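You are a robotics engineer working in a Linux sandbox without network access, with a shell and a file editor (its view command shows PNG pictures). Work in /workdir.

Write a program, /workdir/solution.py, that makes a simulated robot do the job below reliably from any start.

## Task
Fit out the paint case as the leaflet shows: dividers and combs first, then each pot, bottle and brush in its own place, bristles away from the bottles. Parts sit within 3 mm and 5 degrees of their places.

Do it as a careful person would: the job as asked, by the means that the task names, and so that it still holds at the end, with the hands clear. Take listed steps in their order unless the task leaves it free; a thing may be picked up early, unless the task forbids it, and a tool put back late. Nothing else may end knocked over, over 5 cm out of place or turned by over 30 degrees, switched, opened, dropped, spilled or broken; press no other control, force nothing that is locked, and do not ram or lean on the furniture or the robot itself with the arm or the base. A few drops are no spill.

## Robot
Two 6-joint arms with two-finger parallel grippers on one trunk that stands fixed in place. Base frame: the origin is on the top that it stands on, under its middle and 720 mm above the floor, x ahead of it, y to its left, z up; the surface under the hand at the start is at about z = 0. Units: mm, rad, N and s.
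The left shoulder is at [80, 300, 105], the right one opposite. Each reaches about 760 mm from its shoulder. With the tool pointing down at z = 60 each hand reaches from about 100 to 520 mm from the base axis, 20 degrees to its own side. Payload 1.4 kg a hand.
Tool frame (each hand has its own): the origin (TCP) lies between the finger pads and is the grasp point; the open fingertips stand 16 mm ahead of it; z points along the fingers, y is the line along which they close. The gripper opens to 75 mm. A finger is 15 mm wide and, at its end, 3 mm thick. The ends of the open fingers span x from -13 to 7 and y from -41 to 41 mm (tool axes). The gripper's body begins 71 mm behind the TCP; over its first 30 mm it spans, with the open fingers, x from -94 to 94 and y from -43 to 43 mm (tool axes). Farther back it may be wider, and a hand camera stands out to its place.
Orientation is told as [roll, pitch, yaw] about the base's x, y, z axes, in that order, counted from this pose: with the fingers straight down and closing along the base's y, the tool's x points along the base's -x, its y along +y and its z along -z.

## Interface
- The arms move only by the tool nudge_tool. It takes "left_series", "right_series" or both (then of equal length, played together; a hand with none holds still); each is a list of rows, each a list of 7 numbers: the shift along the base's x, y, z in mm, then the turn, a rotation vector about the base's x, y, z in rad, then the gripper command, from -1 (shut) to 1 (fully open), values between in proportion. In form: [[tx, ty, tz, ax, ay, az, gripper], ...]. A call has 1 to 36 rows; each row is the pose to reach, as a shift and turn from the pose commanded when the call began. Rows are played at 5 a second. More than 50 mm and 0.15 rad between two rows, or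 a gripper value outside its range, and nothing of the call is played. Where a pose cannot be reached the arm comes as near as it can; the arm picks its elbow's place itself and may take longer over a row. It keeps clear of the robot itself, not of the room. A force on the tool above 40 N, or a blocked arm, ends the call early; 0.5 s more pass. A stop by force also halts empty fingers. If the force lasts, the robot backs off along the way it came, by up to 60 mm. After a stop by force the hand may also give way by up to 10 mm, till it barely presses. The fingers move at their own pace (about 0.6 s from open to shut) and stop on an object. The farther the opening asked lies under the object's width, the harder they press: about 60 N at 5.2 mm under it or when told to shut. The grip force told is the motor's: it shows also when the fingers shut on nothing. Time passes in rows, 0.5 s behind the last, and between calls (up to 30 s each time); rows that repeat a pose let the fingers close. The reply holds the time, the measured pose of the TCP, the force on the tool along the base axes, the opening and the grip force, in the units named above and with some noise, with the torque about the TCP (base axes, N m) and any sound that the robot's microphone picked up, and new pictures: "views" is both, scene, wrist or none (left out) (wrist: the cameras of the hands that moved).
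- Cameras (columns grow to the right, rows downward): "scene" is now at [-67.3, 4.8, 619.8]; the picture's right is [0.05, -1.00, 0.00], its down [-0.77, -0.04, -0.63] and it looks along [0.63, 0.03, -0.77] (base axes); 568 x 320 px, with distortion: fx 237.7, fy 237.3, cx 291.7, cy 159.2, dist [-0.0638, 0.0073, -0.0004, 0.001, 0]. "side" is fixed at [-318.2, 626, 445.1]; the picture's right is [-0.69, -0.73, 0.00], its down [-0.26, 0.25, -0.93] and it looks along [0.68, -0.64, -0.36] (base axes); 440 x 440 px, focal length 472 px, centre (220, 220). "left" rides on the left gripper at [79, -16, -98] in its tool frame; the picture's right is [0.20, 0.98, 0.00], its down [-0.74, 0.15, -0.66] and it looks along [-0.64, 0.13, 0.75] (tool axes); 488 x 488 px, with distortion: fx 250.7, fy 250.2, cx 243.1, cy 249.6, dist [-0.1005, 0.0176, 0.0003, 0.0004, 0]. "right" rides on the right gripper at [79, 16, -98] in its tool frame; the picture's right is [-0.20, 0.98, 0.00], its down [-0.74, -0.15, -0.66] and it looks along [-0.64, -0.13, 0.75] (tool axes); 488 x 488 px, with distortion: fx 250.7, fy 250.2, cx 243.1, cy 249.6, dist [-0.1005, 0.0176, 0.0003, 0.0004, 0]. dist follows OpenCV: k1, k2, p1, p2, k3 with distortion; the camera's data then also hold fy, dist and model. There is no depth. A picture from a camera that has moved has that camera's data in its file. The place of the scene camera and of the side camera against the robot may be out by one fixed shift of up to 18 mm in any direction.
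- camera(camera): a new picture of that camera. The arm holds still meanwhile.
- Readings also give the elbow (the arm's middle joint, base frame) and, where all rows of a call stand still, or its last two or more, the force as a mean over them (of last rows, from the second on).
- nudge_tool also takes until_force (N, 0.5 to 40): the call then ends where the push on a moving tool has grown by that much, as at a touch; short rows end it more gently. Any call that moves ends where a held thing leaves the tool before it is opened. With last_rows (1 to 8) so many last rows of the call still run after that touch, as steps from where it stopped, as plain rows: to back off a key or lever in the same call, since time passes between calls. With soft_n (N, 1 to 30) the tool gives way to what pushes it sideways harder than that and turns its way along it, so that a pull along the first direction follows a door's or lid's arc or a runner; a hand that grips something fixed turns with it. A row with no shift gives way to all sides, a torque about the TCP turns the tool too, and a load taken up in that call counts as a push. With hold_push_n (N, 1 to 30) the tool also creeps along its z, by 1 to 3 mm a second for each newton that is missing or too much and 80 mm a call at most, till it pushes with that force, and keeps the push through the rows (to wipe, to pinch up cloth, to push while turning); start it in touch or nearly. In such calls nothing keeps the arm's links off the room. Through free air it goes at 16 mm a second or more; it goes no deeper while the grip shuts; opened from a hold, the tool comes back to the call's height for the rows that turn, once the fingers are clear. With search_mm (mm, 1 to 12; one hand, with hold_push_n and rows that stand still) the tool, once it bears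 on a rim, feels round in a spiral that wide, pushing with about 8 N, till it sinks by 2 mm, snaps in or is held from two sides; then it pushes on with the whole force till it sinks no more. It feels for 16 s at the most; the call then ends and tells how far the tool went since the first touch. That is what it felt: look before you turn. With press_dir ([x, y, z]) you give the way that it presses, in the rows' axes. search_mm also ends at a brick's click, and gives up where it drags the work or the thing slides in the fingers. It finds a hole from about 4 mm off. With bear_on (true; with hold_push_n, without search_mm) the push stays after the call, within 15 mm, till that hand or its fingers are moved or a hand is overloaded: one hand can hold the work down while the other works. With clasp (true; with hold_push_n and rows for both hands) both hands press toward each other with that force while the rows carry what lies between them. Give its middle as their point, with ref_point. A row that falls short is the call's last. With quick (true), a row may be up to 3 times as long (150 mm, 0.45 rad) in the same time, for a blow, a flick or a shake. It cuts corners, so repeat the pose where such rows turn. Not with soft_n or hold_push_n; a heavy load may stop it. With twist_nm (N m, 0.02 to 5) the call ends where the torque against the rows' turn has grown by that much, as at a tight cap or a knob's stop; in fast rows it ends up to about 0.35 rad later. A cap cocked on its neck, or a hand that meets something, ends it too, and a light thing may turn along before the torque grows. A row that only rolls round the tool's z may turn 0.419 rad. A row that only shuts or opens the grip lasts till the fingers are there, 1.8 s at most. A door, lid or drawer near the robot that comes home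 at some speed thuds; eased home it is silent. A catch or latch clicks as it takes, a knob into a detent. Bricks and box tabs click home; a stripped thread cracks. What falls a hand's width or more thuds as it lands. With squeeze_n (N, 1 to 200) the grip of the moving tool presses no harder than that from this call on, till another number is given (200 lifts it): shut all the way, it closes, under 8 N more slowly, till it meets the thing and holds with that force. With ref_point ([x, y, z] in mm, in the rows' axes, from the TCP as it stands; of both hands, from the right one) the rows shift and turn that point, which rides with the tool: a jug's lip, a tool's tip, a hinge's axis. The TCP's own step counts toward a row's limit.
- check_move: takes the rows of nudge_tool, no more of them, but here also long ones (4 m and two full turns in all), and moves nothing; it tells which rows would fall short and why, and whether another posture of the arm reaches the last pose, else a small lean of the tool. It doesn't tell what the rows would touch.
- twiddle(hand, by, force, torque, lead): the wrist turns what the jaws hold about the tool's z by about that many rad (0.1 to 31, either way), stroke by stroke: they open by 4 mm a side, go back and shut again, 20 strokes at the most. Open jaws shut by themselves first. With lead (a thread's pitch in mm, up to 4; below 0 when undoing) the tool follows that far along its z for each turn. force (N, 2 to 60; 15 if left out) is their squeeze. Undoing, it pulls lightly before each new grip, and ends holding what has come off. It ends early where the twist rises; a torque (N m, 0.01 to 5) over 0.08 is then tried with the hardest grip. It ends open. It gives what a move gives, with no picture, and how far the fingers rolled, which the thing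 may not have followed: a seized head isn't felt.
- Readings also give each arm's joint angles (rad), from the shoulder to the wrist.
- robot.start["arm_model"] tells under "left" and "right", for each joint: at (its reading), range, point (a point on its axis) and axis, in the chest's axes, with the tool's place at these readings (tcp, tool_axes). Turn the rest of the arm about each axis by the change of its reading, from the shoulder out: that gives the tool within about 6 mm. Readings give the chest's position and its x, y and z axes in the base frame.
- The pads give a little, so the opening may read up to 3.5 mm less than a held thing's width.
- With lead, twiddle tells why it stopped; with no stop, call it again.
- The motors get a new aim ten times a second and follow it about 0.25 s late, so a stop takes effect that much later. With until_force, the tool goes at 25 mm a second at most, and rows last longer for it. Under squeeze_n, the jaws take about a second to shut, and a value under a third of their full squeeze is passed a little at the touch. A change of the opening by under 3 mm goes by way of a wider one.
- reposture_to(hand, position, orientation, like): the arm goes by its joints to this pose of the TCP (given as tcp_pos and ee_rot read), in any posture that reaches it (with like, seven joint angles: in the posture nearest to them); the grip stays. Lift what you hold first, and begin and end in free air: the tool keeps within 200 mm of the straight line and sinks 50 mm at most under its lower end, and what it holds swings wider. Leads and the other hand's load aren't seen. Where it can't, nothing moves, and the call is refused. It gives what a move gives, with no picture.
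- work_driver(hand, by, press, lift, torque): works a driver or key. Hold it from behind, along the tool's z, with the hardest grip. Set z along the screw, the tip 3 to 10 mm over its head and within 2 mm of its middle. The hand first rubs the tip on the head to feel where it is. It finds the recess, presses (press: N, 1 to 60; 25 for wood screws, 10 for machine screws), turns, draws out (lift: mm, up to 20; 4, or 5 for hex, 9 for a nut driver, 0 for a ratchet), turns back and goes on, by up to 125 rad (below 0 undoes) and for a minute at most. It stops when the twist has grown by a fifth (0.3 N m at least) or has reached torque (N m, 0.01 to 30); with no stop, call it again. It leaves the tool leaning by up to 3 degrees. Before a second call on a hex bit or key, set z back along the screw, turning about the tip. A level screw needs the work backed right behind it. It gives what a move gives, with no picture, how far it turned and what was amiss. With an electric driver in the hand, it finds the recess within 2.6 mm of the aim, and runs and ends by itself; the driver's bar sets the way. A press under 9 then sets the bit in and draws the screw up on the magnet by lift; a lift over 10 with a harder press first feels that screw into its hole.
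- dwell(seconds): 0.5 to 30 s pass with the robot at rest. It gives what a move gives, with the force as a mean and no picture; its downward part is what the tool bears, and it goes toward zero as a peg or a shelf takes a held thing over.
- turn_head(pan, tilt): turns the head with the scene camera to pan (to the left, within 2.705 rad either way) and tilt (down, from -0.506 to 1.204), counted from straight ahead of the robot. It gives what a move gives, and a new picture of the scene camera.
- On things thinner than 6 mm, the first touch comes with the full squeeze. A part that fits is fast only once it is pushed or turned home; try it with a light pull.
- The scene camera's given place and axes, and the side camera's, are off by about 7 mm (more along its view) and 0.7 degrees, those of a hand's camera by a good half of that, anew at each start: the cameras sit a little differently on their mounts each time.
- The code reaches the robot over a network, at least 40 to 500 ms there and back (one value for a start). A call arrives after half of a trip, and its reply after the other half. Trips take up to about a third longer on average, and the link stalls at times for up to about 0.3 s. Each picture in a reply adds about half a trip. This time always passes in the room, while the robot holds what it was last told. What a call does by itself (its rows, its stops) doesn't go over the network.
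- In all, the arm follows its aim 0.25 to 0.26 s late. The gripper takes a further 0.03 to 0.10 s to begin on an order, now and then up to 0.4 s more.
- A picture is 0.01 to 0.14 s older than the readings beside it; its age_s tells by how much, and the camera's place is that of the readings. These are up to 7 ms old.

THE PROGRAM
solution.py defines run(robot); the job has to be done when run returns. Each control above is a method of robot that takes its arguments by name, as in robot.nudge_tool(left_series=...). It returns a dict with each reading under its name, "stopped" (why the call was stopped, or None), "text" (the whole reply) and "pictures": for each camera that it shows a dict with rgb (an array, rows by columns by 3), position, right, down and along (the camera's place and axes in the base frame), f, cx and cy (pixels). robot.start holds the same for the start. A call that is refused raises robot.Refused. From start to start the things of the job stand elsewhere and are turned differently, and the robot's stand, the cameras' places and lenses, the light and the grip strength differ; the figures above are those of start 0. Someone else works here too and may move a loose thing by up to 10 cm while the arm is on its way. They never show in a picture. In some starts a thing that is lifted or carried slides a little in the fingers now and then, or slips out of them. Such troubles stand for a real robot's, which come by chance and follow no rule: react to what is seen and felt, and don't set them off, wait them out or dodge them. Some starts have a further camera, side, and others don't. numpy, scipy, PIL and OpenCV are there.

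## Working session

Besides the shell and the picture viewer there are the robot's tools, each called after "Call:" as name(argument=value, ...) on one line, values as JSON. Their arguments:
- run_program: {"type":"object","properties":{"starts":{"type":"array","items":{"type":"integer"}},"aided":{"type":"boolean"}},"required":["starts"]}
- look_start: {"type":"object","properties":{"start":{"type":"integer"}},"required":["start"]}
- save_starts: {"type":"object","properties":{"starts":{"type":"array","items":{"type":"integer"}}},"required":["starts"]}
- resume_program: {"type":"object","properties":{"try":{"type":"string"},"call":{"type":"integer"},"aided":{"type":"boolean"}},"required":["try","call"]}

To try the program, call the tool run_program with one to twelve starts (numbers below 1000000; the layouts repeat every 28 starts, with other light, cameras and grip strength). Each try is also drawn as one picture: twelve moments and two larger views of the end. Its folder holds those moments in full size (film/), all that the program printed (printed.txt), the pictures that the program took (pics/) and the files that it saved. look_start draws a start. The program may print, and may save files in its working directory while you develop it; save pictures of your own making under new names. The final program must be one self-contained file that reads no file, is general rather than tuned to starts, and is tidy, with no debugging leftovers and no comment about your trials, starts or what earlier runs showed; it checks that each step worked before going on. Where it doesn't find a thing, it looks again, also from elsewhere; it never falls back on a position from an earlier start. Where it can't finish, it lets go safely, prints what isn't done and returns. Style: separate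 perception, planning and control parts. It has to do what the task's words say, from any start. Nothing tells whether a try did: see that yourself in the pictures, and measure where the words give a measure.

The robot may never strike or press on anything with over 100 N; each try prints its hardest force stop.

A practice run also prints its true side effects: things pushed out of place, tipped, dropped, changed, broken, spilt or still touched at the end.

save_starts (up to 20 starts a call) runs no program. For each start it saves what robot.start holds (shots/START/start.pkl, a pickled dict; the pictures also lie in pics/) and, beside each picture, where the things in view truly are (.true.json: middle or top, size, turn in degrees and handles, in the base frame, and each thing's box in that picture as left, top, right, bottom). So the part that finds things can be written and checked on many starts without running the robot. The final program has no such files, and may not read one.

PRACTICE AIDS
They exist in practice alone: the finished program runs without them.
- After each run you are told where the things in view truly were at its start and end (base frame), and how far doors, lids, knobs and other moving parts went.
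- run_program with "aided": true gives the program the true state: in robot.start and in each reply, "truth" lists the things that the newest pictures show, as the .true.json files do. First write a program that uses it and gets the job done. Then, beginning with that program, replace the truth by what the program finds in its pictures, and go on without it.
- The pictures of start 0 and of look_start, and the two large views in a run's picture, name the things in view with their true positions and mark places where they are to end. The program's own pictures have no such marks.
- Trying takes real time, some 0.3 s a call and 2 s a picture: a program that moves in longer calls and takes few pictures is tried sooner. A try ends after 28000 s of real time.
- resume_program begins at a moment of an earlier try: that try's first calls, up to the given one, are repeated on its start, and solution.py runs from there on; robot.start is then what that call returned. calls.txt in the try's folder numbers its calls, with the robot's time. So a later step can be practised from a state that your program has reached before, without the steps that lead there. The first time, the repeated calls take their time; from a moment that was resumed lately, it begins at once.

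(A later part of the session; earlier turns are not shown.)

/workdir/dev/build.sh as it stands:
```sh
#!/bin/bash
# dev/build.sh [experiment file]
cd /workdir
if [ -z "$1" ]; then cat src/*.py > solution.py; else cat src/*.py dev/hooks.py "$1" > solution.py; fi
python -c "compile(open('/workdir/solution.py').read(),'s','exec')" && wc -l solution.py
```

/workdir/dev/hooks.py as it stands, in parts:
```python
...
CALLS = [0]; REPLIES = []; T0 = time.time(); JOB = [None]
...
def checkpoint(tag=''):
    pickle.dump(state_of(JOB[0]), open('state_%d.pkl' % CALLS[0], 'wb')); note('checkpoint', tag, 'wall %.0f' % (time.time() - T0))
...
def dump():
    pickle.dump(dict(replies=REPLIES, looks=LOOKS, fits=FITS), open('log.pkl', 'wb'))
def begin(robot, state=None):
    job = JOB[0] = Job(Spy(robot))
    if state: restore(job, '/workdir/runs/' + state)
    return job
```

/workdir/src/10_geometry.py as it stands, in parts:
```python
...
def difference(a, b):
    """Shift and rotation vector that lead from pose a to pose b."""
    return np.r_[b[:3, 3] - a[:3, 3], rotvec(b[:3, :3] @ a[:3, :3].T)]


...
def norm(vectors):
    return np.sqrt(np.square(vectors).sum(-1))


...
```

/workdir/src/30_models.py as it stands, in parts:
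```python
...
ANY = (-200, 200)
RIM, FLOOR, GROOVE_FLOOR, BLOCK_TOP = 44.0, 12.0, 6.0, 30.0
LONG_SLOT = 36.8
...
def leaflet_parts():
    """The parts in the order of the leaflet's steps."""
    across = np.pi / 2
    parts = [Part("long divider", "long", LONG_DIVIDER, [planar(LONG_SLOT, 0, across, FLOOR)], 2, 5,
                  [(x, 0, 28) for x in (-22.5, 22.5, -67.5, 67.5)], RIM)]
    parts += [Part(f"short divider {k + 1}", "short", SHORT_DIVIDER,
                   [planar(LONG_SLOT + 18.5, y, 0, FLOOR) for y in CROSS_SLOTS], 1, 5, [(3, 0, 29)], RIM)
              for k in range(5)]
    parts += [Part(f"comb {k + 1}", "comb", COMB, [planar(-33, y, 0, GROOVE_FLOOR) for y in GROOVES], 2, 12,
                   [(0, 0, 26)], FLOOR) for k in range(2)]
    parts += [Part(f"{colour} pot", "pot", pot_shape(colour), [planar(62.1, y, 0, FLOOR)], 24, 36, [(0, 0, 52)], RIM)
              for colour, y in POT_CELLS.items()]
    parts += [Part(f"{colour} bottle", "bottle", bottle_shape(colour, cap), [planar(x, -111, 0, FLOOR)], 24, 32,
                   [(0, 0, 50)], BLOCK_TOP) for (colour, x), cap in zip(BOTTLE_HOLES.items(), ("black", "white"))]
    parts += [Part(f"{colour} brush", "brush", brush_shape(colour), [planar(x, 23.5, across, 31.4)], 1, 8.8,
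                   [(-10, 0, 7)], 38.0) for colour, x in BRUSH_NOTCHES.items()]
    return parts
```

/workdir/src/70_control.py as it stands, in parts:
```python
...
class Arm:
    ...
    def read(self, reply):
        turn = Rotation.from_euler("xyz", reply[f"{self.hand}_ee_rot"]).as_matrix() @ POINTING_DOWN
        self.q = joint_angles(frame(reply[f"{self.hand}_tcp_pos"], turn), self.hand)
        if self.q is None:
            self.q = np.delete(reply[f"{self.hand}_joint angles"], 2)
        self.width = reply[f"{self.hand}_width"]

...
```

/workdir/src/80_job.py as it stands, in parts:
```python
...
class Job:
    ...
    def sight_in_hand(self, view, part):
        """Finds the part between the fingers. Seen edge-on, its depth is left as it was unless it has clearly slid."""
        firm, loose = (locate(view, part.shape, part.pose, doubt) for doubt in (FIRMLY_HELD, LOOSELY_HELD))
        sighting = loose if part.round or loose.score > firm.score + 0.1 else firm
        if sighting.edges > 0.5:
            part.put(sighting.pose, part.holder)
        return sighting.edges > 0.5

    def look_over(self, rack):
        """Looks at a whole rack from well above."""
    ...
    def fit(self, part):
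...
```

View /workdir/v/a.png

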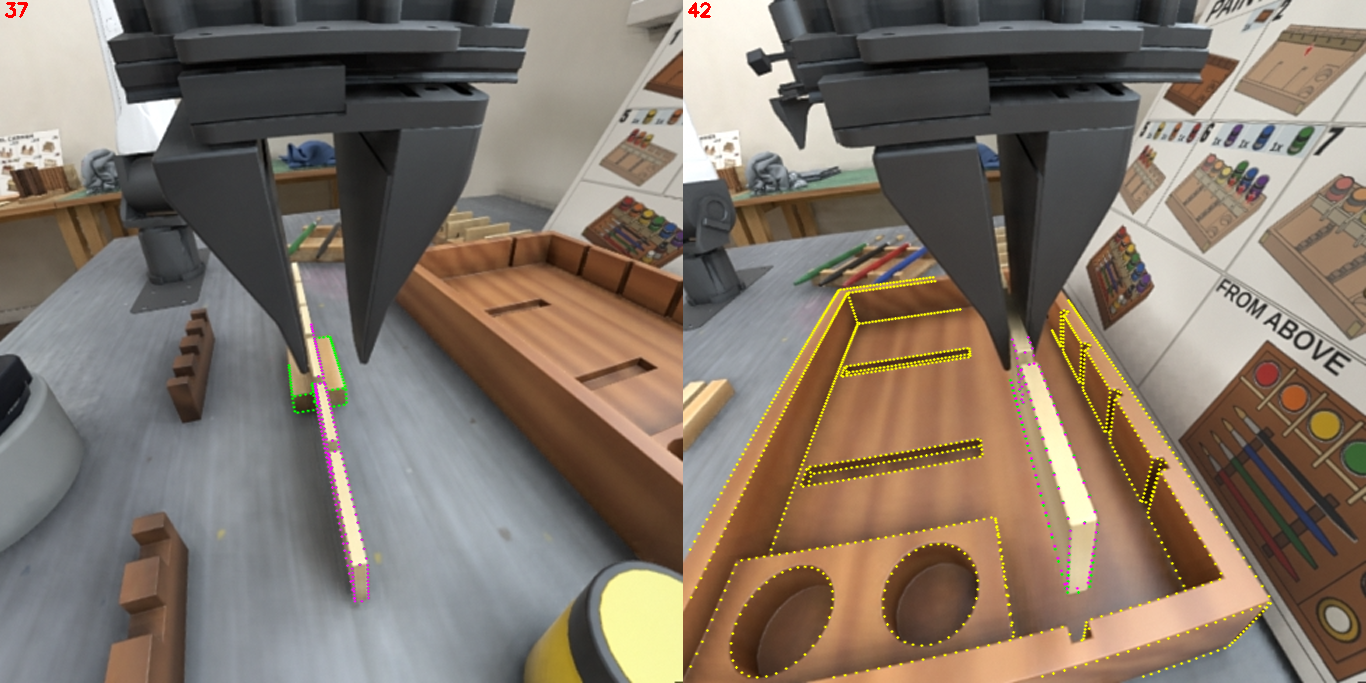

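View /workdir/runs/017_start0/film.png

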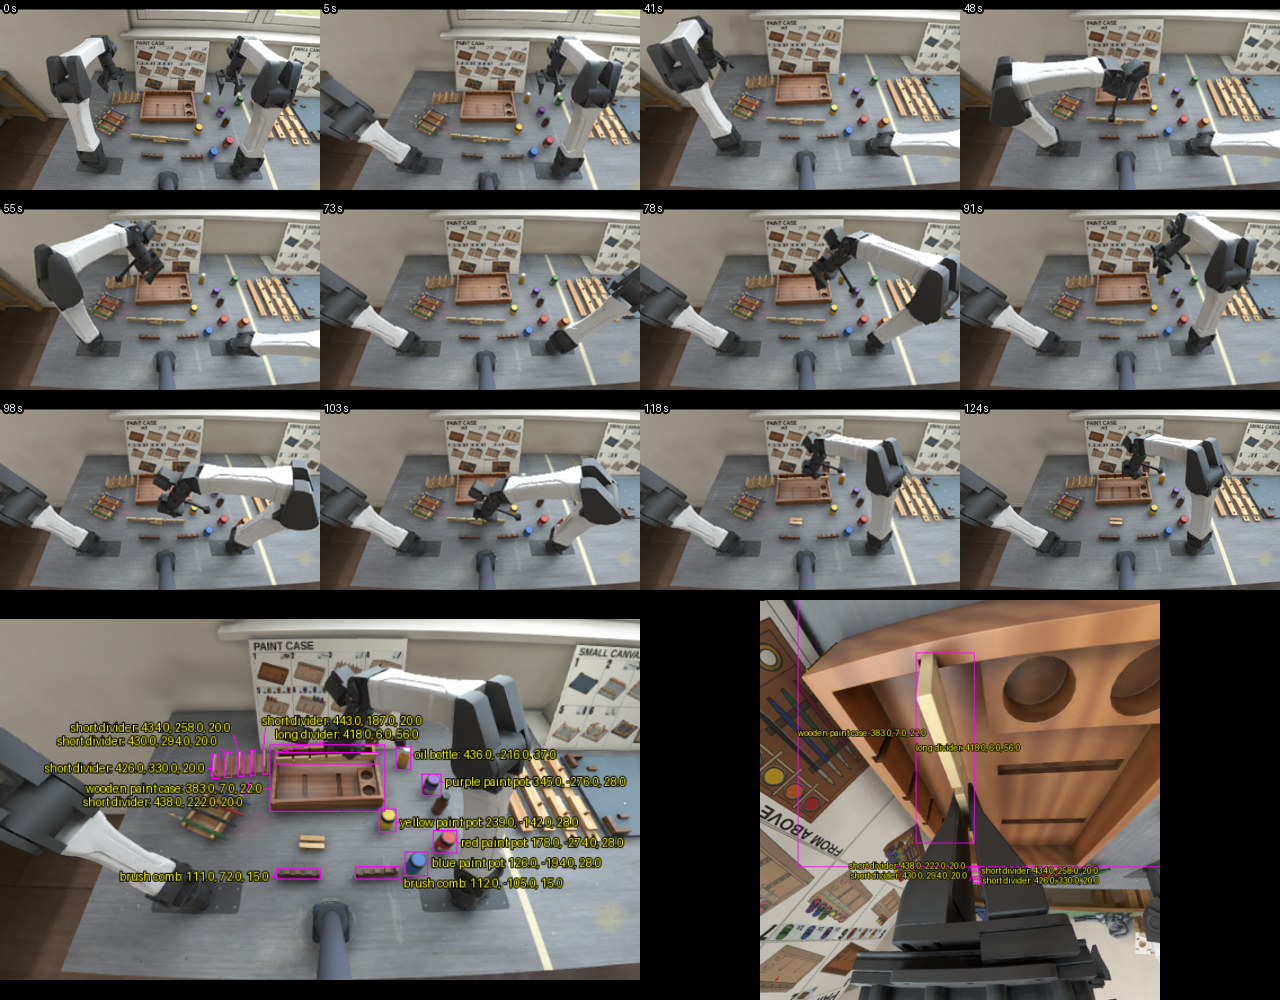

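```bash
cd /workdir && python - <<'E'
import re
p='src/80_job.py'; s=open(p).read()
s=s.replace("""        sighting = loose if part.round or loose.score > firm.score + 0.1 else firm
""","""        slid = loose.score > firm.score + 0.1 and norm(difference(part.pose, loose.pose) * (0, 0, 1, 50, 50, 50)) > 3.5
        sighting = loose if part.round or slid else firm
""")
open(p,'w').write(s)
E
cat > dev/e1.py <<'E'
def run(robot):
    job = begin(robot, '010_start0/state_35.pkl')
    try:
        w = job.world; seen = set()
        for part in w.parts[:8]:
            if part.holder in (w.rack, w.brush_rack) and part.holder not in seen: seen.add(part.holder); job.look_over(part.holder)
            job.fit(part); checkpoint('done ' + part.name)
    except Exception: traceback.print_exc()
    dump(); print('calls', CALLS[0], 'wall %.0f' % (time.time() - T0))
E
dev/build.sh dev/e1.py
```

```text
1733 solution.py
```

Call:
resume_program(try="010_start0", call=35, aided=true)

```text
start 0: the program ran to its end; ended at 377 s after 139 calls; force stops 0; side effects: none; picture: runs/018_start0/film.png
truly, at the start (base frame, mm): wooden paint case middle [383.0, 7.0, 22.0], turned -88.0 degrees; long divider middle [189.0, 43.0, 20.0], turned -93.0 degrees; short divider middle [426.0, 330.0, 20.0], turned -84.0 degrees; short divider middle [430.0, 294.0, 20.0], turned -84.0 degrees; short divider middle [434.0, 258.0, 20.0], turned -84.0 degrees; short divider middle [438.0, 222.0, 20.0], turned -84.0 degrees; short divider middle [443.0, 187.0, 20.0], turned -84.0 degrees; brush comb middle [111.0, 72.0, 15.0], turned -2.0 degrees; brush comb middle [112.0, -105.0, 15.0], turned 3.0 degrees; red paint pot middle [178.0, -274.0, 28.0], turned -89.0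 degrees; orange paint pot middle [167.0, -374.0, 28.0], turned 99.0 degrees; yellow paint pot middle [239.0, -142.0, 28.0], turned 76.0 degrees; green paint pot middle [427.0, -404.0, 28.0], turned 171.0 degrees; blue paint pot middle [126.0, -194.0, 28.0], turned 4.0 degrees; purple paint pot middle [345.0, -276.0, 28.0], turned -94.0 degrees; oil bottle middle [436.0, -216.0, 37.0], turned 24.0 degrees
truly, at the end (base frame, mm): wooden paint case middle [383.0, 7.0, 22.0], turned -88.0 degrees; long divider middle [420.0, 8.0, 27.0], turned -88.0 degrees; short divider middle [436.0, 99.0, 27.0], turned -88.0 degrees; short divider middle [437.0, 54.0, 27.0], turned -88.0 degrees; short divider middle [439.0, 9.0, 27.0], turned -88.0 degrees; short divider middle [440.0, -36.0, 27.0], turned -88.0 degrees; short divider middle [442.0, -81.0, 27.0], turned -88.0 degrees; brush comb middle [351.0, -29.0, 20.0], turned 92.0 degrees; brush comb middle [349.0, 66.0, 20.0], turned 92.0 degrees; red paint pot middle [178.0, -274.0, 28.0], turned -89.0 degrees; orange paint pot middle [167.0, -374.0, 28.0], turned 99.0 degrees; yellow paint pot middle [239.0, -142.0, 28.0], turned 76.0 degrees; green paint pot middle [427.0, -404.0, 28.0], turned 171.0 degrees; blue paint pot middle [126.0, -194.0, 28.0], turned 4.0 degrees; purple paint pot middle [345.0, -276.0, 28.0], turned -94.0 degrees; oil bottle middle [436.0, -216.0, 37.0], turned 24.0 degrees
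calls 174 wall 535
```

```bash
cd /workdir && cat runs/018*/log.txt | cut -c1-170
```

```text
35 plan long divider right 0.56 False [-67.5   0.   28.    0.   -0.3   0. ]
37   locate ['stand'] e0.86 c0.85 s1.75 sh0.55 [ 3.83  0.63  2.22  0.03 -0.41 -0.6 ] 0.6s
37   locate ['long divider'] e0.87 c0.77 s1.57 sh0.42 [ 0.23  0.01 -0.25  0.08 -0.11  0.  ] 0.2s
38 at grip [-0.45 -1.34 -1.42 -0.36 -0.04  0.01]
39 width 4.00 [-0.36 -1.33 -1.34 -0.25 -0.05 -0.11]
42   locate ['long divider'] e0.75 c0.84 s1.19 sh0.26 [-0.26 -0.08 -0.    0.   -0.    0.04] 0.4s
42   locate ['long divider'] e0.86 c0.90 s1.32 sh0.26 [ 1.24 -0.09  1.57  0.05 -1.4   0.14] 0.3s
42   locate ['case'] e0.89 c0.88 s1.84 sh0.73 [ 0.32 -0.42 -0.19  0.15  0.15 -0.06] 0.6s
42 checkpoint lined up long divider wall 30
44   over [0.29 0.95 1.17]
45   step 0 [-0.16 -0.06  0.65] slack 3.50 [ 0.13 -0.01  0.15]
46   step 1 [-1.28  1.99  5.06] slack 5 [ 0.78 -0.19  0.43]
47   step 1 [-2.17  2.2   4.05] slack 5 [ 0.61 -0.1   0.59]
48   step 2 [-1.44  1.31  1.26] slack 5 [ 0.39 -0.02  0.29]
49   step 3 [-0.79  1.14  2.41] slack 4.50 [ 0.23 -0.19  0.36]
53   locate ['case'] e0.93 c0.90 s1.92 sh0.72 [-1.06  1.72  0.53  0.04  0.12  0.28] 0.7s
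53   locate ['long divider'] e0.91 c0.97 s1.60 sh0.38 [ 0.12 -0.35 -0.04  0.11 -0.35  0.05] 0.2s
53 inspected long divider [ 0.35  0.12 -0.04  0.35  0.11  0.05]
53 checkpoint done long divider wall 78
59   locate ['divider rack'] e0.84 c0.91 s2.02 sh1.00 [-1.14 -0.26 -2.24  0.68  0.09 -1.66] 0.8s
59 plan short divider 1 left 0.80 False [ 3.    0.   29.    0.   -0.15  0.  ]
61   locate ['divider rack'] e0.87 c0.95 s2.01 sh1.00 [ 2.71  2.75 -4.42  0.83  0.33  0.04] 0.8s
61   locate ['short divider 1'] e0.92 c0.60 s1.56 sh0.73 [-0.18  0.43 -0.14  0.72 -0.    0.08] 0.2s
62 at grip [ 0.05 -0.54 -0.81 -0.09  0.18 -0.02]
63 width 4.30 [ 0.16 -0.54 -0.31 -0.09  0.18 -0.02]
66   locate ['short divider 1'] e0.95 c0.94 s1.64 sh0.47 [ 0.15  0.12 -0.    0.04  0.   -0.05] 0.3s
66   locate ['short divider 1'] e0.98 c0.94 s1.65 sh0.47 [ 0.21  0.17 -0.47  0.08  0.33 -0.09] 0.2s
66   locate ['case'] e0.89 c0.74 s1.44 sh0.45 [-1.51 -1.36 -3.5   0.68  0.8  -0.56] 0.7s
66 checkpoint lined up short divider 1 wall 122
67   over [ 0.11  0.97 -1.44]
68   step 0 [ 0.56 -0.54  1.88] slack 3.50 [-0.15 -0.2   0.09]
69   step 1 [-0.3  -0.03  2.39] slack 3.00 [-0.24 -0.09  0.09]
70   step 2 [ 0.92 -1.04  2.57] slack 4.50 [-0.29 -0.26  0.08]
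74   locate ['case'] e0.92 c0.81 s1.71 sh0.72 [ 0.24 -0.27 -2.17  0.59  0.02 -0.05] 0.7s
74   locate ['short divider 1'] e0.99 c0.91 s1.82 sh0.67 [ 0.35 -0.07 -0.32  0.08  0.    0.24] 0.2s
74 inspected short divider 1 [ 0.35 -0.07 -0.32  0.08  0.    0.24]
74 checkpoint done short divider 1 wall 157
74 plan short divider 2 left 0.93 False [ 3.   0.  29.   0.  -0.3  0. ]
76   locate ['divider rack'] e0.88 c0.94 s2.01 sh1.00 [ 0.78  2.18 -3.06  0.9   0.26  0.21] 0.7s
76   locate ['short divider 1'] e0.94 c0.61 s1.55 sh0.72 [-0.31  0.16 -0.32  0.35 -0.01 -0.06] 0.1s
77 at grip [-0.31 -0.97  0.81  0.04 -0.11 -0.04]
78 width 4.20 [-0.31 -0.48  0.81 -0.07 -0.12 -0.02]
81   locate ['short divider 1'] e0.93 c0.92 s1.57 sh0.49 [-0.64 -0.   -0.    0.04 -0.    0.05] 0.3s
81   locate ['short divider 1'] e0.96 c0.92 s1.61 sh0.49 [ 0.41  0.17 -1.23  0.04 -0.04 -0.07] 0.2s
81   locate ['case'] e0.93 c0.80 s1.71 sh0.63 [ 0.96 -0.23 -2.23  0.5  -0.07  0.29] 0.7s
81 checkpoint lined up short divider 2 wall 183
82   over [-0.34  0.87 -0.07]
83   step 0 [ 0.73 -0.2   1.18] slack 3.50 [-0.29 -0.02  0.09]
84   step 1 [-0.06 -0.35  4.47] slack 3.00 [-0.37 -0.07 -0.02]
85   step 1 [-0.04  0.1   1.34] slack 3.00 [-0.1   0.45 -0.15]
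86   step 2 [ 0.47 -0.23  2.23] slack 4.50 [-0.15  0.04  0.05]
90   locate ['case'] e0.92 c0.80 s1.80 sh0.79 [-0.01 -0.34 -1.07  0.35  0.07 -0.07] 0.8s
90   locate ['short divider 1'] e1.00 c0.86 s1.79 sh0.65 [ 0.22  0.23 -0.26  0.1  -0.09  0.21] 0.2s
90 inspected short divider 2 [ 0.22  0.23 -0.26  0.1  -0.09  0.21]
90 checkpoint done short divider 2 wall 224
90 plan short divider 3 left 1.03 False [ 3.   0.  29.   0.  -0.3  0. ]
92   locate ['divider rack'] e0.80 c0.96 s1.99 sh1.00 [-0.04  0.31 -2.32  1.06  0.21 -0.08] 0.8s
92   locate ['short divider 1'] e0.92 c0.56 s1.49 sh0.73 [-0.29  0.2  -0.33  0.39  0.02  0.  ] 0.2s
93 at grip [ 0.6   0.17  0.97  0.04 -0.36  0.05]
94 width 4.10 [ 0.6   0.27  0.97  0.04 -0.36  0.05]
97   locate ['short divider 1'] e0.92 c0.90 s1.61 sh0.51 [-0.38  0.06 -0.    0.03 -0.   -0.01] 0.3s
97   locate ['short divider 1'] e0.92 c0.90 s1.61 sh0.50 [ 0.12  0.16 -0.72  0.04  0.03 -0.07] 0.2s
97   locate ['case'] e0.93 c0.78 s1.77 sh0.74 [-0.12  0.28 -1.19  0.39  0.1  -0.01] 0.8s
97 checkpoint lined up short divider 3 wall 249
98   over [-1.07 -0.38 -1.65]
99   step 0 [0.8  0.06 1.69] slack 3.50 [-0.19 -0.06  0.08]
100   step 1 [-0.34 -0.05 -1.39] slack 3.00 [-0.    0.41 -0.05]
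101   step 2 [ 1.17 -0.56  2.42] slack 4.50 [-0.01 -0.28 -0.06]
105   locate ['case'] e0.91 c0.80 s1.78 sh0.74 [ 1.14  1.11 -1.64  0.48  0.22  0.16] 0.8s
105   locate ['short divider 1'] e1.00 c0.55 s1.50 sh0.61 [ 0.74 -0.09 -0.4   0.33  0.02 -0.16] 0.2s
105 inspected short divider 3 [ 0.74 -0.09 -0.4   0.33  0.02 -0.16]
105 checkpoint done short divider 3 wall 282
105 plan short divider 4 left 1.21 False [ 3.    0.   29.    0.   -0.45  0.  ]
107   locate ['divider rack'] e0.88 c0.95 s2.09 sh1.00 [-2.75  2.39 -1.1   0.59 -0.11  0.22] 0.8s
107   locate ['short divider 1'] e0.93 c0.70 s1.65 sh0.72 [ 1.53  0.29  0.03  0.43 -0.03 -0.13] 0.2s
109 at grip [ 0.58 -0.14  0.66  0.05  0.13 -0.08]
110 width 4.00 [ 0.78  0.06  0.76  0.05  0.13 -0.08]
113   locate ['short divider 1'] e0.94 c0.88 s1.60 sh0.53 [-0.66 -0.05 -0.    0.08 -0.    0.19] 0.3s
113   locate ['short divider 1'] e0.94 c0.90 s1.63 sh0.50 [ 1.63  0.24 -1.33  0.13 -0.46 -0.04] 0.3s
113   locate ['case'] e0.92 c0.77 s1.77 sh0.72 [-1.75 -1.69 -0.67  0.27  0.04 -0.05] 0.9s
113 checkpoint lined up short divider 4 wall 313
115   over [ 0.18 -0.43  0.89]
116   step 0 [ 1.39 -0.07  2.53] slack 3.50 [-0.2  -0.39 -0.06]
117   step 1 [-1.17 -0.47 -0.59] slack 3.00 [ 0.02  0.28 -0.13]
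118   step 2 [ 0.41 -0.17  3.98] slack 4.50 [-0.24 -0.12 -0.04]
122   locate ['case'] e0.90 c0.78 s1.83 sh0.81 [ 2.37  0.75 -0.53  0.23  0.08  0.19] 0.8s
122   locate ['short divider 1'] e1.00 c0.57 s1.50 sh0.57 [ 0.81  0.07 -0.08  0.21 -0.13 -0.36] 0.2s
122 inspected short divider 4 [ 0.81  0.07 -0.08  0.21 -0.13 -0.36]
122 checkpoint done short divider 4 wall 353
122 plan short divider 5 left 1.50 False [ 3.   0.  29.   0.  -0.6  0. ]
124   locate ['divider rack'] e0.89 c0.95 s2.20 sh1.00 [-0.73  2.22 -1.49  0.54 -0.04  0.16] 0.7s
124   locate ['short divider 1'] e0.90 c0.72 s1.58 sh0.73 [ 0.78  0.29 -0.15  0.27 -0.04  0.18] 0.2s
125 at grip [-0.5  -0.63  0.   -0.04 -0.01 -0.19]
126 width 4.10 [ 0.51 -0.94  0.89 -0.22 -0.08 -0.2 ]
129   locate ['short divider 1'] e0.92 c0.91 s1.60 sh0.48 [ 4.13  0.25  0.    0.04  0.   -0.03] 0.4s
129   locate ['short divider 1'] e0.92 c0.90 s1.61 sh0.48 [ 4.04  0.24  0.11  0.13  0.08 -0.03] 0.3s
129   locate ['case'] e0.90 c0.75 s1.64 sh0.57 [-1.68 -0.92  0.34  0.09  0.01  0.02] 0.8s
129 checkpoint lined up short divider 5 wall 382
130   over [-0.23  0.35  1.06]
131   step 0 [ 0.84 -0.11  3.13] slack 3.50 [-0.36 -0.3   0.06]
132   step 1 [ 1.04 -0.26  1.8 ] slack 3.00 [-0.17  0.04  0.04]
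133   step 2 [ 1.92 -0.76  2.15] slack 4.50 [-0.17 -0.25 -0.08]
137   locate ['case'] e0.93 c0.78 s1.89 sh0.83 [ 1.6   0.64  0.96  0.02 -0.01  0.14] 0.9s
137   locate ['short divider 1'] e1.00 c0.35 s1.23 sh0.44 [0.21 0.08 0.26 0.32 0.14 0.07] 0.2s
137 inspected short divider 5 [0.21 0.08 0.26 0.32 0.14 0.07]
137 checkpoint done short divider 5 wall 416
137 plan comb 1 left 0.86 False [ 0.    0.   26.    0.   -0.15  0.  ]
140   locate ['comb 1'] e0.89 c0.80 s1.74 sh0.83 [-0.95  5.17  3.89  0.38  0.61 -1.08] 0.6s
141 at grip [ 1.6  -0.21 -0.36 -0.1  -0.06  0.11]
142 width 11.00 [ 1.6  -0.21 -0.35 -0.04 -0.06  0.11]
146   locate ['comb 1'] e0.89 c0.35 s0.97 sh0.52 [-0.14  0.17 -0.   -0.05 -0.   -0.14] 0.4s
146   locate ['comb 1'] e0.90 c0.37 s1.01 sh0.52 [ 0.45  0.14  0.68 -0.13 -1.1  -0.21] 0.3s
146   locate ['case'] e0.89 c0.62 s1.48 sh0.63 [-1.06  0.89 -1.75  0.54  0.24 -0.44] 0.8s
146 checkpoint lined up comb 1 wall 455
149   over [ 0.83  0.13 -0.35]
150   step 0 [-0.53 -0.44  1.7 ] slack 4 [-0.01  0.01  0.04]
151   step 1 [ 0.58 -1.14  1.71] slack 5 [-0.23 -0.29 -0.1 ]
152   step 2 [-0.16 -1.29  0.89] slack 4.50 [-0.   -0.01 -0.29]
156   locate ['case'] e0.92 c0.81 s1.75 sh0.74 [-1.2  -1.59 -0.82  0.39  0.18 -0.19] 1.0s
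156   locate ['comb 1'] e0.91 c0.61 s1.24 sh0.62 [-0.26 -0.14 -0.72 -0.24  0.1  -0.37] 0.2s
156 inspected comb 1 [-0.26 -0.14 -0.72 -0.24  0.1  -0.37]
156 checkpoint done comb 1 wall 492
156 plan comb 2 left 0.99 False [ 0.    0.   26.    0.24 -0.    3.13]
159   locate ['comb 1'] e0.90 c0.83 s1.80 sh0.85 [-0.94  2.57  2.13  0.25  0.59 -0.49] 0.5s
160 at grip [ 0.1  -0.1   0.94  0.05  0.04 -0.07]
161 width 11.30 [-0.1  -0.1   1.04  0.05  0.04 -0.07]
165   locate ['comb 1'] e0.87 c0.35 s0.93 sh0.52 [ 0.47 -0.04 -0.   -0.01  0.    0.03] 0.3s
165   locate ['comb 1'] e0.85 c0.38 s0.95 sh0.52 [-0.34 -0.13 -0.1  -0.04  0.92 -0.05] 0.2s
165   locate ['case'] e0.91 c0.82 s1.68 sh0.64 [ 0.81  0.72 -0.31  0.24  0.05  0.33] 0.6s
165 checkpoint lined up comb 2 wall 514
167   over [ 0.22 -0.15 -0.69]
168   step 0 [ 1.16 -0.59  2.95] slack 4 [-0.32 -0.18  0.07]
169   step 1 [ 0.86 -1.08  2.09] slack 5 [-0.45 -0.19 -0.12]
170   step 2 [-0.11 -0.45  1.75] slack 4.50 [-0.34 -0.02 -0.04]
174   locate ['case'] e0.90 c0.75 s1.70 sh0.79 [ 0.37  0.48 -0.73  0.24  0.16 -0.17] 0.7s
174   locate ['comb 1'] e0.92 c0.50 s1.19 sh0.66 [-0.05  0.19 -1.53 -0.34  0.04  0.22] 0.2s
174 inspected comb 2 [ 0.05 -0.19 -1.53  0.34 -0.04  0.22]
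174 checkpoint done comb 2 wall 535
```

View /workdir/runs/018_start0/film.png

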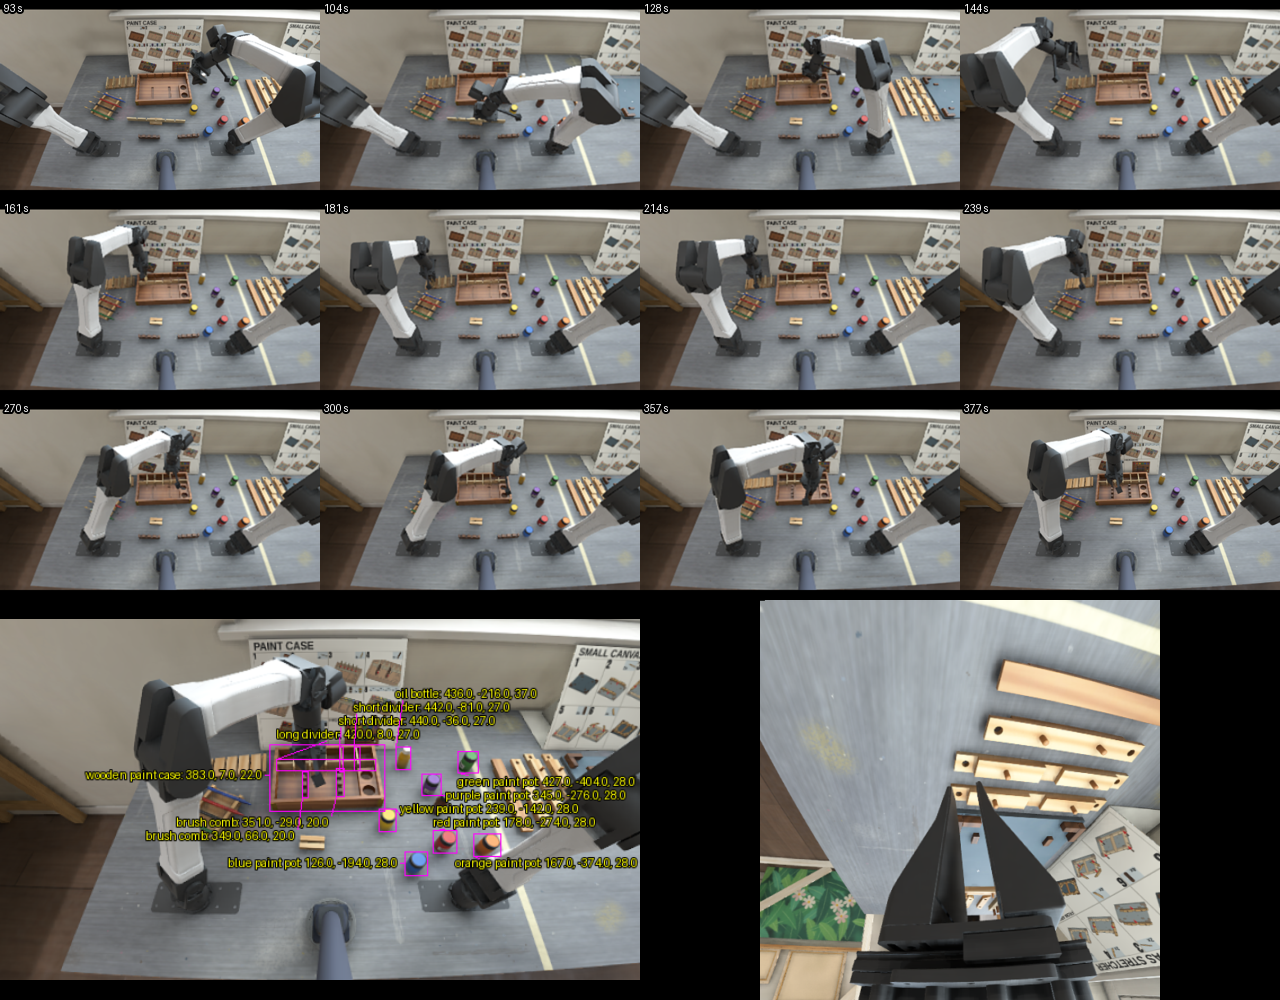

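```bash
cd /workdir && tail -2 runs/018*/calls.txt; sed -i 's/GROOVE_FLOOR, BLOCK_TOP = 44.0, 12.0, 6.0, 30.0/GROOVE_FLOOR, BLOCK_TOP = 44.0, 12.0, 5.0, 30.0/; s/across, 31.4)/across, 30.4)/; s/\[(-10, 0, 7)\], 38.0)/[(-10, 0, 7)], 37.0)/' src/30_models.py
cat > dev/e1.py <<'E'
def run(robot):
    job = begin(robot, '018_start0/state_174.pkl')
    w = job.world; seen = set()
    for p in w.parts[6:8]: p.seat[2, 3] = 5; p.place[2, 3] = 5
    for p in w.parts[8:]: p.place = p.places[0]
    try:
        for part in w.parts[8:]:
            if part.holder in (w.rack, w.brush_rack) and part.holder not in seen: seen.add(part.holder); job.look_over(part.holder)
            job.fit(part); checkpoint('done ' + part.name)
    except Exception: traceback.print_exc()
    dump(); print('calls', CALLS[0], 'wall %.0f' % (time.time() - T0))
E
dev/build.sh dev/e1.py
```

```text
173 376.6 s nudge_tool
174 376.6 s camera
1735 solution.py
```

Call:
resume_program(try="018_start0", call=174, aided=true)

```text
start 0: the program ran to its end; ended at 596 s after 97 calls; force stops 0; side effects: pb blue is still touched; picture: runs/019_start0/film.png
truly, at the start (base frame, mm): wooden paint case middle [383.0, 7.0, 22.0], turned -88.0 degrees; long divider middle [189.0, 43.0, 20.0], turned -93.0 degrees; short divider middle [426.0, 330.0, 20.0], turned -84.0 degrees; short divider middle [430.0, 294.0, 20.0], turned -84.0 degrees; short divider middle [434.0, 258.0, 20.0], turned -84.0 degrees; short divider middle [438.0, 222.0, 20.0], turned -84.0 degrees; short divider middle [443.0, 187.0, 20.0], turned -84.0 degrees; brush comb middle [111.0, 72.0, 15.0], turned -2.0 degrees; brush comb middle [112.0, -105.0, 15.0], turned 3.0 degrees; red paint pot middle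 [178.0, -274.0, 28.0], turned -89.0 degrees; orange paint pot middle [167.0, -374.0, 28.0], turned 99.0 degrees; yellow paint pot middle [239.0, -142.0, 28.0], turned 76.0 degrees; green paint pot middle [427.0, -404.0, 28.0], turned 171.0 degrees; blue paint pot middle [126.0, -194.0, 28.0], turned 4.0 degrees; purple paint pot middle [345.0, -276.0, 28.0], turned -94.0 degrees; oil bottle middle [436.0, -216.0, 37.0], turned 24.0 degrees
truly, at the end (base frame, mm): wooden paint case middle [383.0, 8.0, 22.0], turned -88.0 degrees; long divider middle [420.0, 8.0, 27.0], turned -88.0 degrees; short divider middle [436.0, 99.0, 27.0], turned -88.0 degrees; short divider middle [437.0, 54.0, 27.0], turned -87.0 degrees; short divider middle [439.0, 9.0, 27.0], turned -87.0 degrees; short divider middle [440.0, -36.0, 27.0], turned -87.0 degrees; short divider middle [441.0, -81.0, 27.0], turned -87.0 degrees; brush comb middle [352.0, -28.0, 20.0], turned 92.0 degrees; brush comb middle [349.0, 66.0, 20.0], turned 92.0 degrees; red paint pot middle [445.0, 123.0, 40.0], turned -42.0 degrees; orange paint pot middle [445.0, 75.0, 40.0], turned -124.0 degrees; yellow paint pot middle [447.0, 32.0, 40.0], turned 93.0 degrees; green paint pot middle [446.0, -13.0, 40.0], turned -111.0 degrees; blue paint pot middle [450.0, -60.0, 43.0], turned -70.0 degrees; purple paint pot middle [345.0, -276.0, 28.0], turned -94.0 degrees; oil bottle middle [436.0, -216.0, 37.0], turned 24.0 degrees
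Traceback (most recent call last):
  File "solution.py", line 1733, in run
    job.fit(part); checkpoint('done ' + part.name)
    ~~~~~~~^^^^^^
  File "solution.py", line 1664, in fit
    self.insert(part, place)
    ~~~~~~~~~~~^^^^^^^^^^^^^
  File "solution.py", line 1624, in insert
    raise Trouble(f"the {part.name} doesn't go in")
<run_path>.Trouble: the blue pot doesn't go in
calls 271 wall 663
```

```bash
cd /workdir; cat runs/019*/log.txt | cut -c1-170
```

```text
174 plan red pot left 1.36 False [ 0.   0.  52.   0.  -0.6  0. ]
177   locate ['red pot'] e0.94 c0.73 s2.01 sh1.00 [-5.07 -6.46  4.83 -0.42  0.17 -0.24] 0.7s
179 at grip [-0.06 -0.04  0.78 -0.16  0.03 -0.03]
180 width 34.50 [ 0.34 -0.14  0.67 -0.27  0.01 -0.03]
183   locate ['red pot'] e0.45 c0.58 s1.14 sh0.92 [ 1.01 -0.    0.   -0.01  0.   -0.  ] 0.4s
183   locate ['red pot'] e0.74 c0.58 s1.45 sh0.94 [-3.12  0.15  3.93 -0.07 -1.34 -0.  ] 0.2s
183   locate ['case'] e0.92 c0.41 s1.34 sh0.62 [ 2.84 -0.51 -2.94  0.1  -0.22  0.33] 0.6s
183 checkpoint lined up red pot wall 390
186   over [-0.58  0.22 -0.51]
187   step 0 [ 0.62 -0.85  0.93] slack 3.00 [-0.04 -0.19  0.02]
188   step 1 [ 2.82 -1.24  3.04] slack 4.50 [-0.33 -0.75 -0.17]
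192   locate ['case'] e0.91 c0.50 s1.54 sh0.83 [-1.89 -0.85 -1.19  0.17 -0.01 -0.16] 0.7s
192   locate ['red pot'] e0.87 c0.68 s1.51 sh0.67 [ 1.35  1.06  0.14 -0.48  1.59  0.  ] 0.2s
192 inspected red pot [1.7  0.24 0.14 0.38 1.62 0.  ]
192 checkpoint done red pot wall 415
192 plan orange pot right 0.60 True [ 0.    0.   52.    0.   -0.15  0.  ]
196   locate ['orange pot'] e0.95 c0.60 s1.90 sh1.00 [-7.02 -3.8  -1.89 -0.24  0.32 -0.03] 0.6s
197 at grip [ 0.66  0.1  -0.07 -0.22 -0.15  0.11]
198 width 34.80 [ 0.85  0.19 -0.07 -0.23 -0.14  0.11]
206 plan orange pot right 1.39 False [ 0.   0.  52.   0.  -0.6  0. ]
208   locate ['orange pot'] e0.94 c0.71 s2.03 sh1.00 [ 2.25 -2.46  0.95  0.39 -0.39 -0.03] 0.5s
209 at grip [ 0.6   1.14  1.84  0.31 -0.29 -0.09]
210 width 34.20 [ 0.3   1.34  1.94  0.34 -0.19  0.09]
213   locate ['orange pot'] e0.45 c0.76 s1.39 sh0.92 [ 2.7   0.11  0.    0.07 -0.    0.  ] 0.3s
213   locate ['orange pot'] e0.70 c0.74 s1.66 sh0.95 [-2.72 -0.16  2.25  0.    0.11  0.  ] 0.2s
213   locate ['case'] e0.85 c0.67 s1.26 sh0.32 [ 1.33  1.94  0.76  0.24 -0.13 -0.17] 0.8s
213 checkpoint lined up orange pot wall 496
216   over [ 0.15 -0.11 -0.4 ]
217   step 0 [-0.2   0.29  2.35] slack 3.00 [-0.05 -0.27  0.02]
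218   step 1 [0.43 0.36 3.35] slack 4.50 [-0.04 -0.27  0.14]
222   locate ['case'] e0.81 c0.72 s1.46 sh0.62 [-1.54  1.63  1.99  0.25 -0.25 -0.  ] 0.8s
222   locate ['orange pot'] e0.91 c0.58 s1.35 sh0.58 [-0.2  -2.09 -0.05  0.56  0.25  0.  ] 0.2s
222 inspected orange pot [ 1.71 -1.22 -0.05  0.07  0.61  0.  ]
222 checkpoint done orange pot wall 520
222 plan yellow pot right 1.26 False [ 0.    0.   52.    0.   -0.45  0.  ]
224   locate ['yellow pot'] e0.86 c0.77 s1.98 sh1.00 [ 1.48  1.07  0.93  0.55 -0.43 -0.03] 0.4s
226 at grip [ 0.48  0.31  1.18  0.41 -0.31 -0.24]
227 width 34.50 [ 0.39  0.4   1.17  0.41 -0.31 -0.24]
230   locate ['yellow pot'] e0.75 c0.79 s1.72 sh0.93 [0.93 0.12 0.   0.1  0.   0.  ] 0.4s
230   locate ['yellow pot'] e0.79 c0.76 s1.71 sh0.94 [-1.   -0.04  0.9  -0.03  0.47  0.  ] 0.3s
230   locate ['case'] e0.81 c0.68 s1.37 sh0.54 [ 1.41 -1.9   0.68  0.26 -0.14 -0.05] 1.2s
230 checkpoint lined up yellow pot wall 542
232   over [-0.13 -0.54  1.15]
233   step 0 [-0.4   0.06 -1.12] slack 3.00 [-0.15  0.2  -0.12]
234   step 1 [0.79 1.31 2.35] slack 4.50 [ 0.26 -0.24 -0.06]
238   locate ['case'] e0.78 c0.70 s1.57 sh0.79 [-1.21  1.41  1.4   0.31 -0.18  0.26] 1.0s
238   locate ['yellow pot'] e0.79 c0.63 s1.37 sh0.64 [ 2.12 -1.49  0.42  0.24 -0.96  0.  ] 0.2s
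238 inspected yellow pot [ 2.35  1.09  0.42  0.96 -0.27  0.  ]
238 checkpoint done yellow pot wall 564
238 plan green pot right 1.17 False [ 0.   0.  52.   0.  -0.3  0. ]
241   locate ['green pot'] e0.96 c0.62 s1.88 sh1.00 [-1.98 -7.44 -3.04 -0.39  0.23  0.04] 0.5s
243 at grip [ 0.09  0.3  -0.06  0.04 -0.24  0.03]
244 width 34.40 [ 0.09  0.3  -0.06  0.04 -0.24  0.03]
248   locate ['green pot'] e0.68 c0.71 s1.49 sh0.91 [0.54 0.03 0.   0.05 0.   0.  ] 0.3s
248   locate ['green pot'] e0.81 c0.70 s1.56 sh0.91 [-0.29  0.04  0.63  0.07  0.2  -0.  ] 0.2s
248   locate ['case'] e0.79 c0.62 s1.42 sh0.75 [-0.22 -0.37  0.4   0.24  0.08  0.26] 1.0s
248 checkpoint lined up green pot wall 590
250   over [-0.32 -0.25  0.4 ]
251   step 0 [-0.38  0.38 -1.79] slack 3.00 [-0.05  0.19 -0.03]
252   step 1 [0.77 0.51 0.65] slack 4.50 [ 0.13 -0.08  0.02]
256   locate ['case'] e0.80 c0.70 s1.67 sh0.89 [-0.53 -0.37  0.89  0.28  0.01 -0.28] 1.4s
256   locate ['green pot'] e0.95 c0.55 s1.33 sh0.62 [-0.1  -0.73 -0.88 -0.14  0.62  0.  ] 0.3s
256 inspected green pot [ 0.58 -0.45 -0.88 -0.6   0.19  0.  ]
256 checkpoint done green pot wall 614
256 plan blue pot right 1.59 False [ 0.   0.  52.   0.  -0.3  0. ]
259   locate ['blue pot'] e0.98 c0.70 s2.09 sh1.00 [-5.22  4.2  -1.17  0.3   0.4  -0.05] 0.4s
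261 at grip [-0.3   0.26  0.18  0.1   0.04  0.17]
262 width 34.60 [-0.13 -0.03  0.18  0.11  0.04  0.17]
266   locate ['blue pot'] e0.45 c0.71 s1.34 sh0.91 [ 1.25 -0.2   0.    0.07 -0.    0.  ] 0.3s
266   locate ['blue pot'] e0.84 c0.66 s1.54 sh0.95 [-2.77  0.05  4.22  0.09 -0.87  0.  ] 0.3s
266   locate ['case'] e0.83 c0.65 s1.50 sh0.80 [ 2.09 -1.29 -0.5   0.13  0.04 -0.23] 1.0s
266 checkpoint lined up blue pot wall 642
269   over [ 0.16  0.59 -0.24]
270   step 0 [ 0.99  0.37 -0.71] slack 3.00 [ 0.13 -0.22  0.15]
271   step 1 [ 0.99 -0.03  5.98] slack 4.50 [ 0.37 -0.6  -0.16]
```

```bash
cd /workdir && python dev/show.py 019 1.0 3 183 248 266 259 256 192
```

```text
(no output)
```

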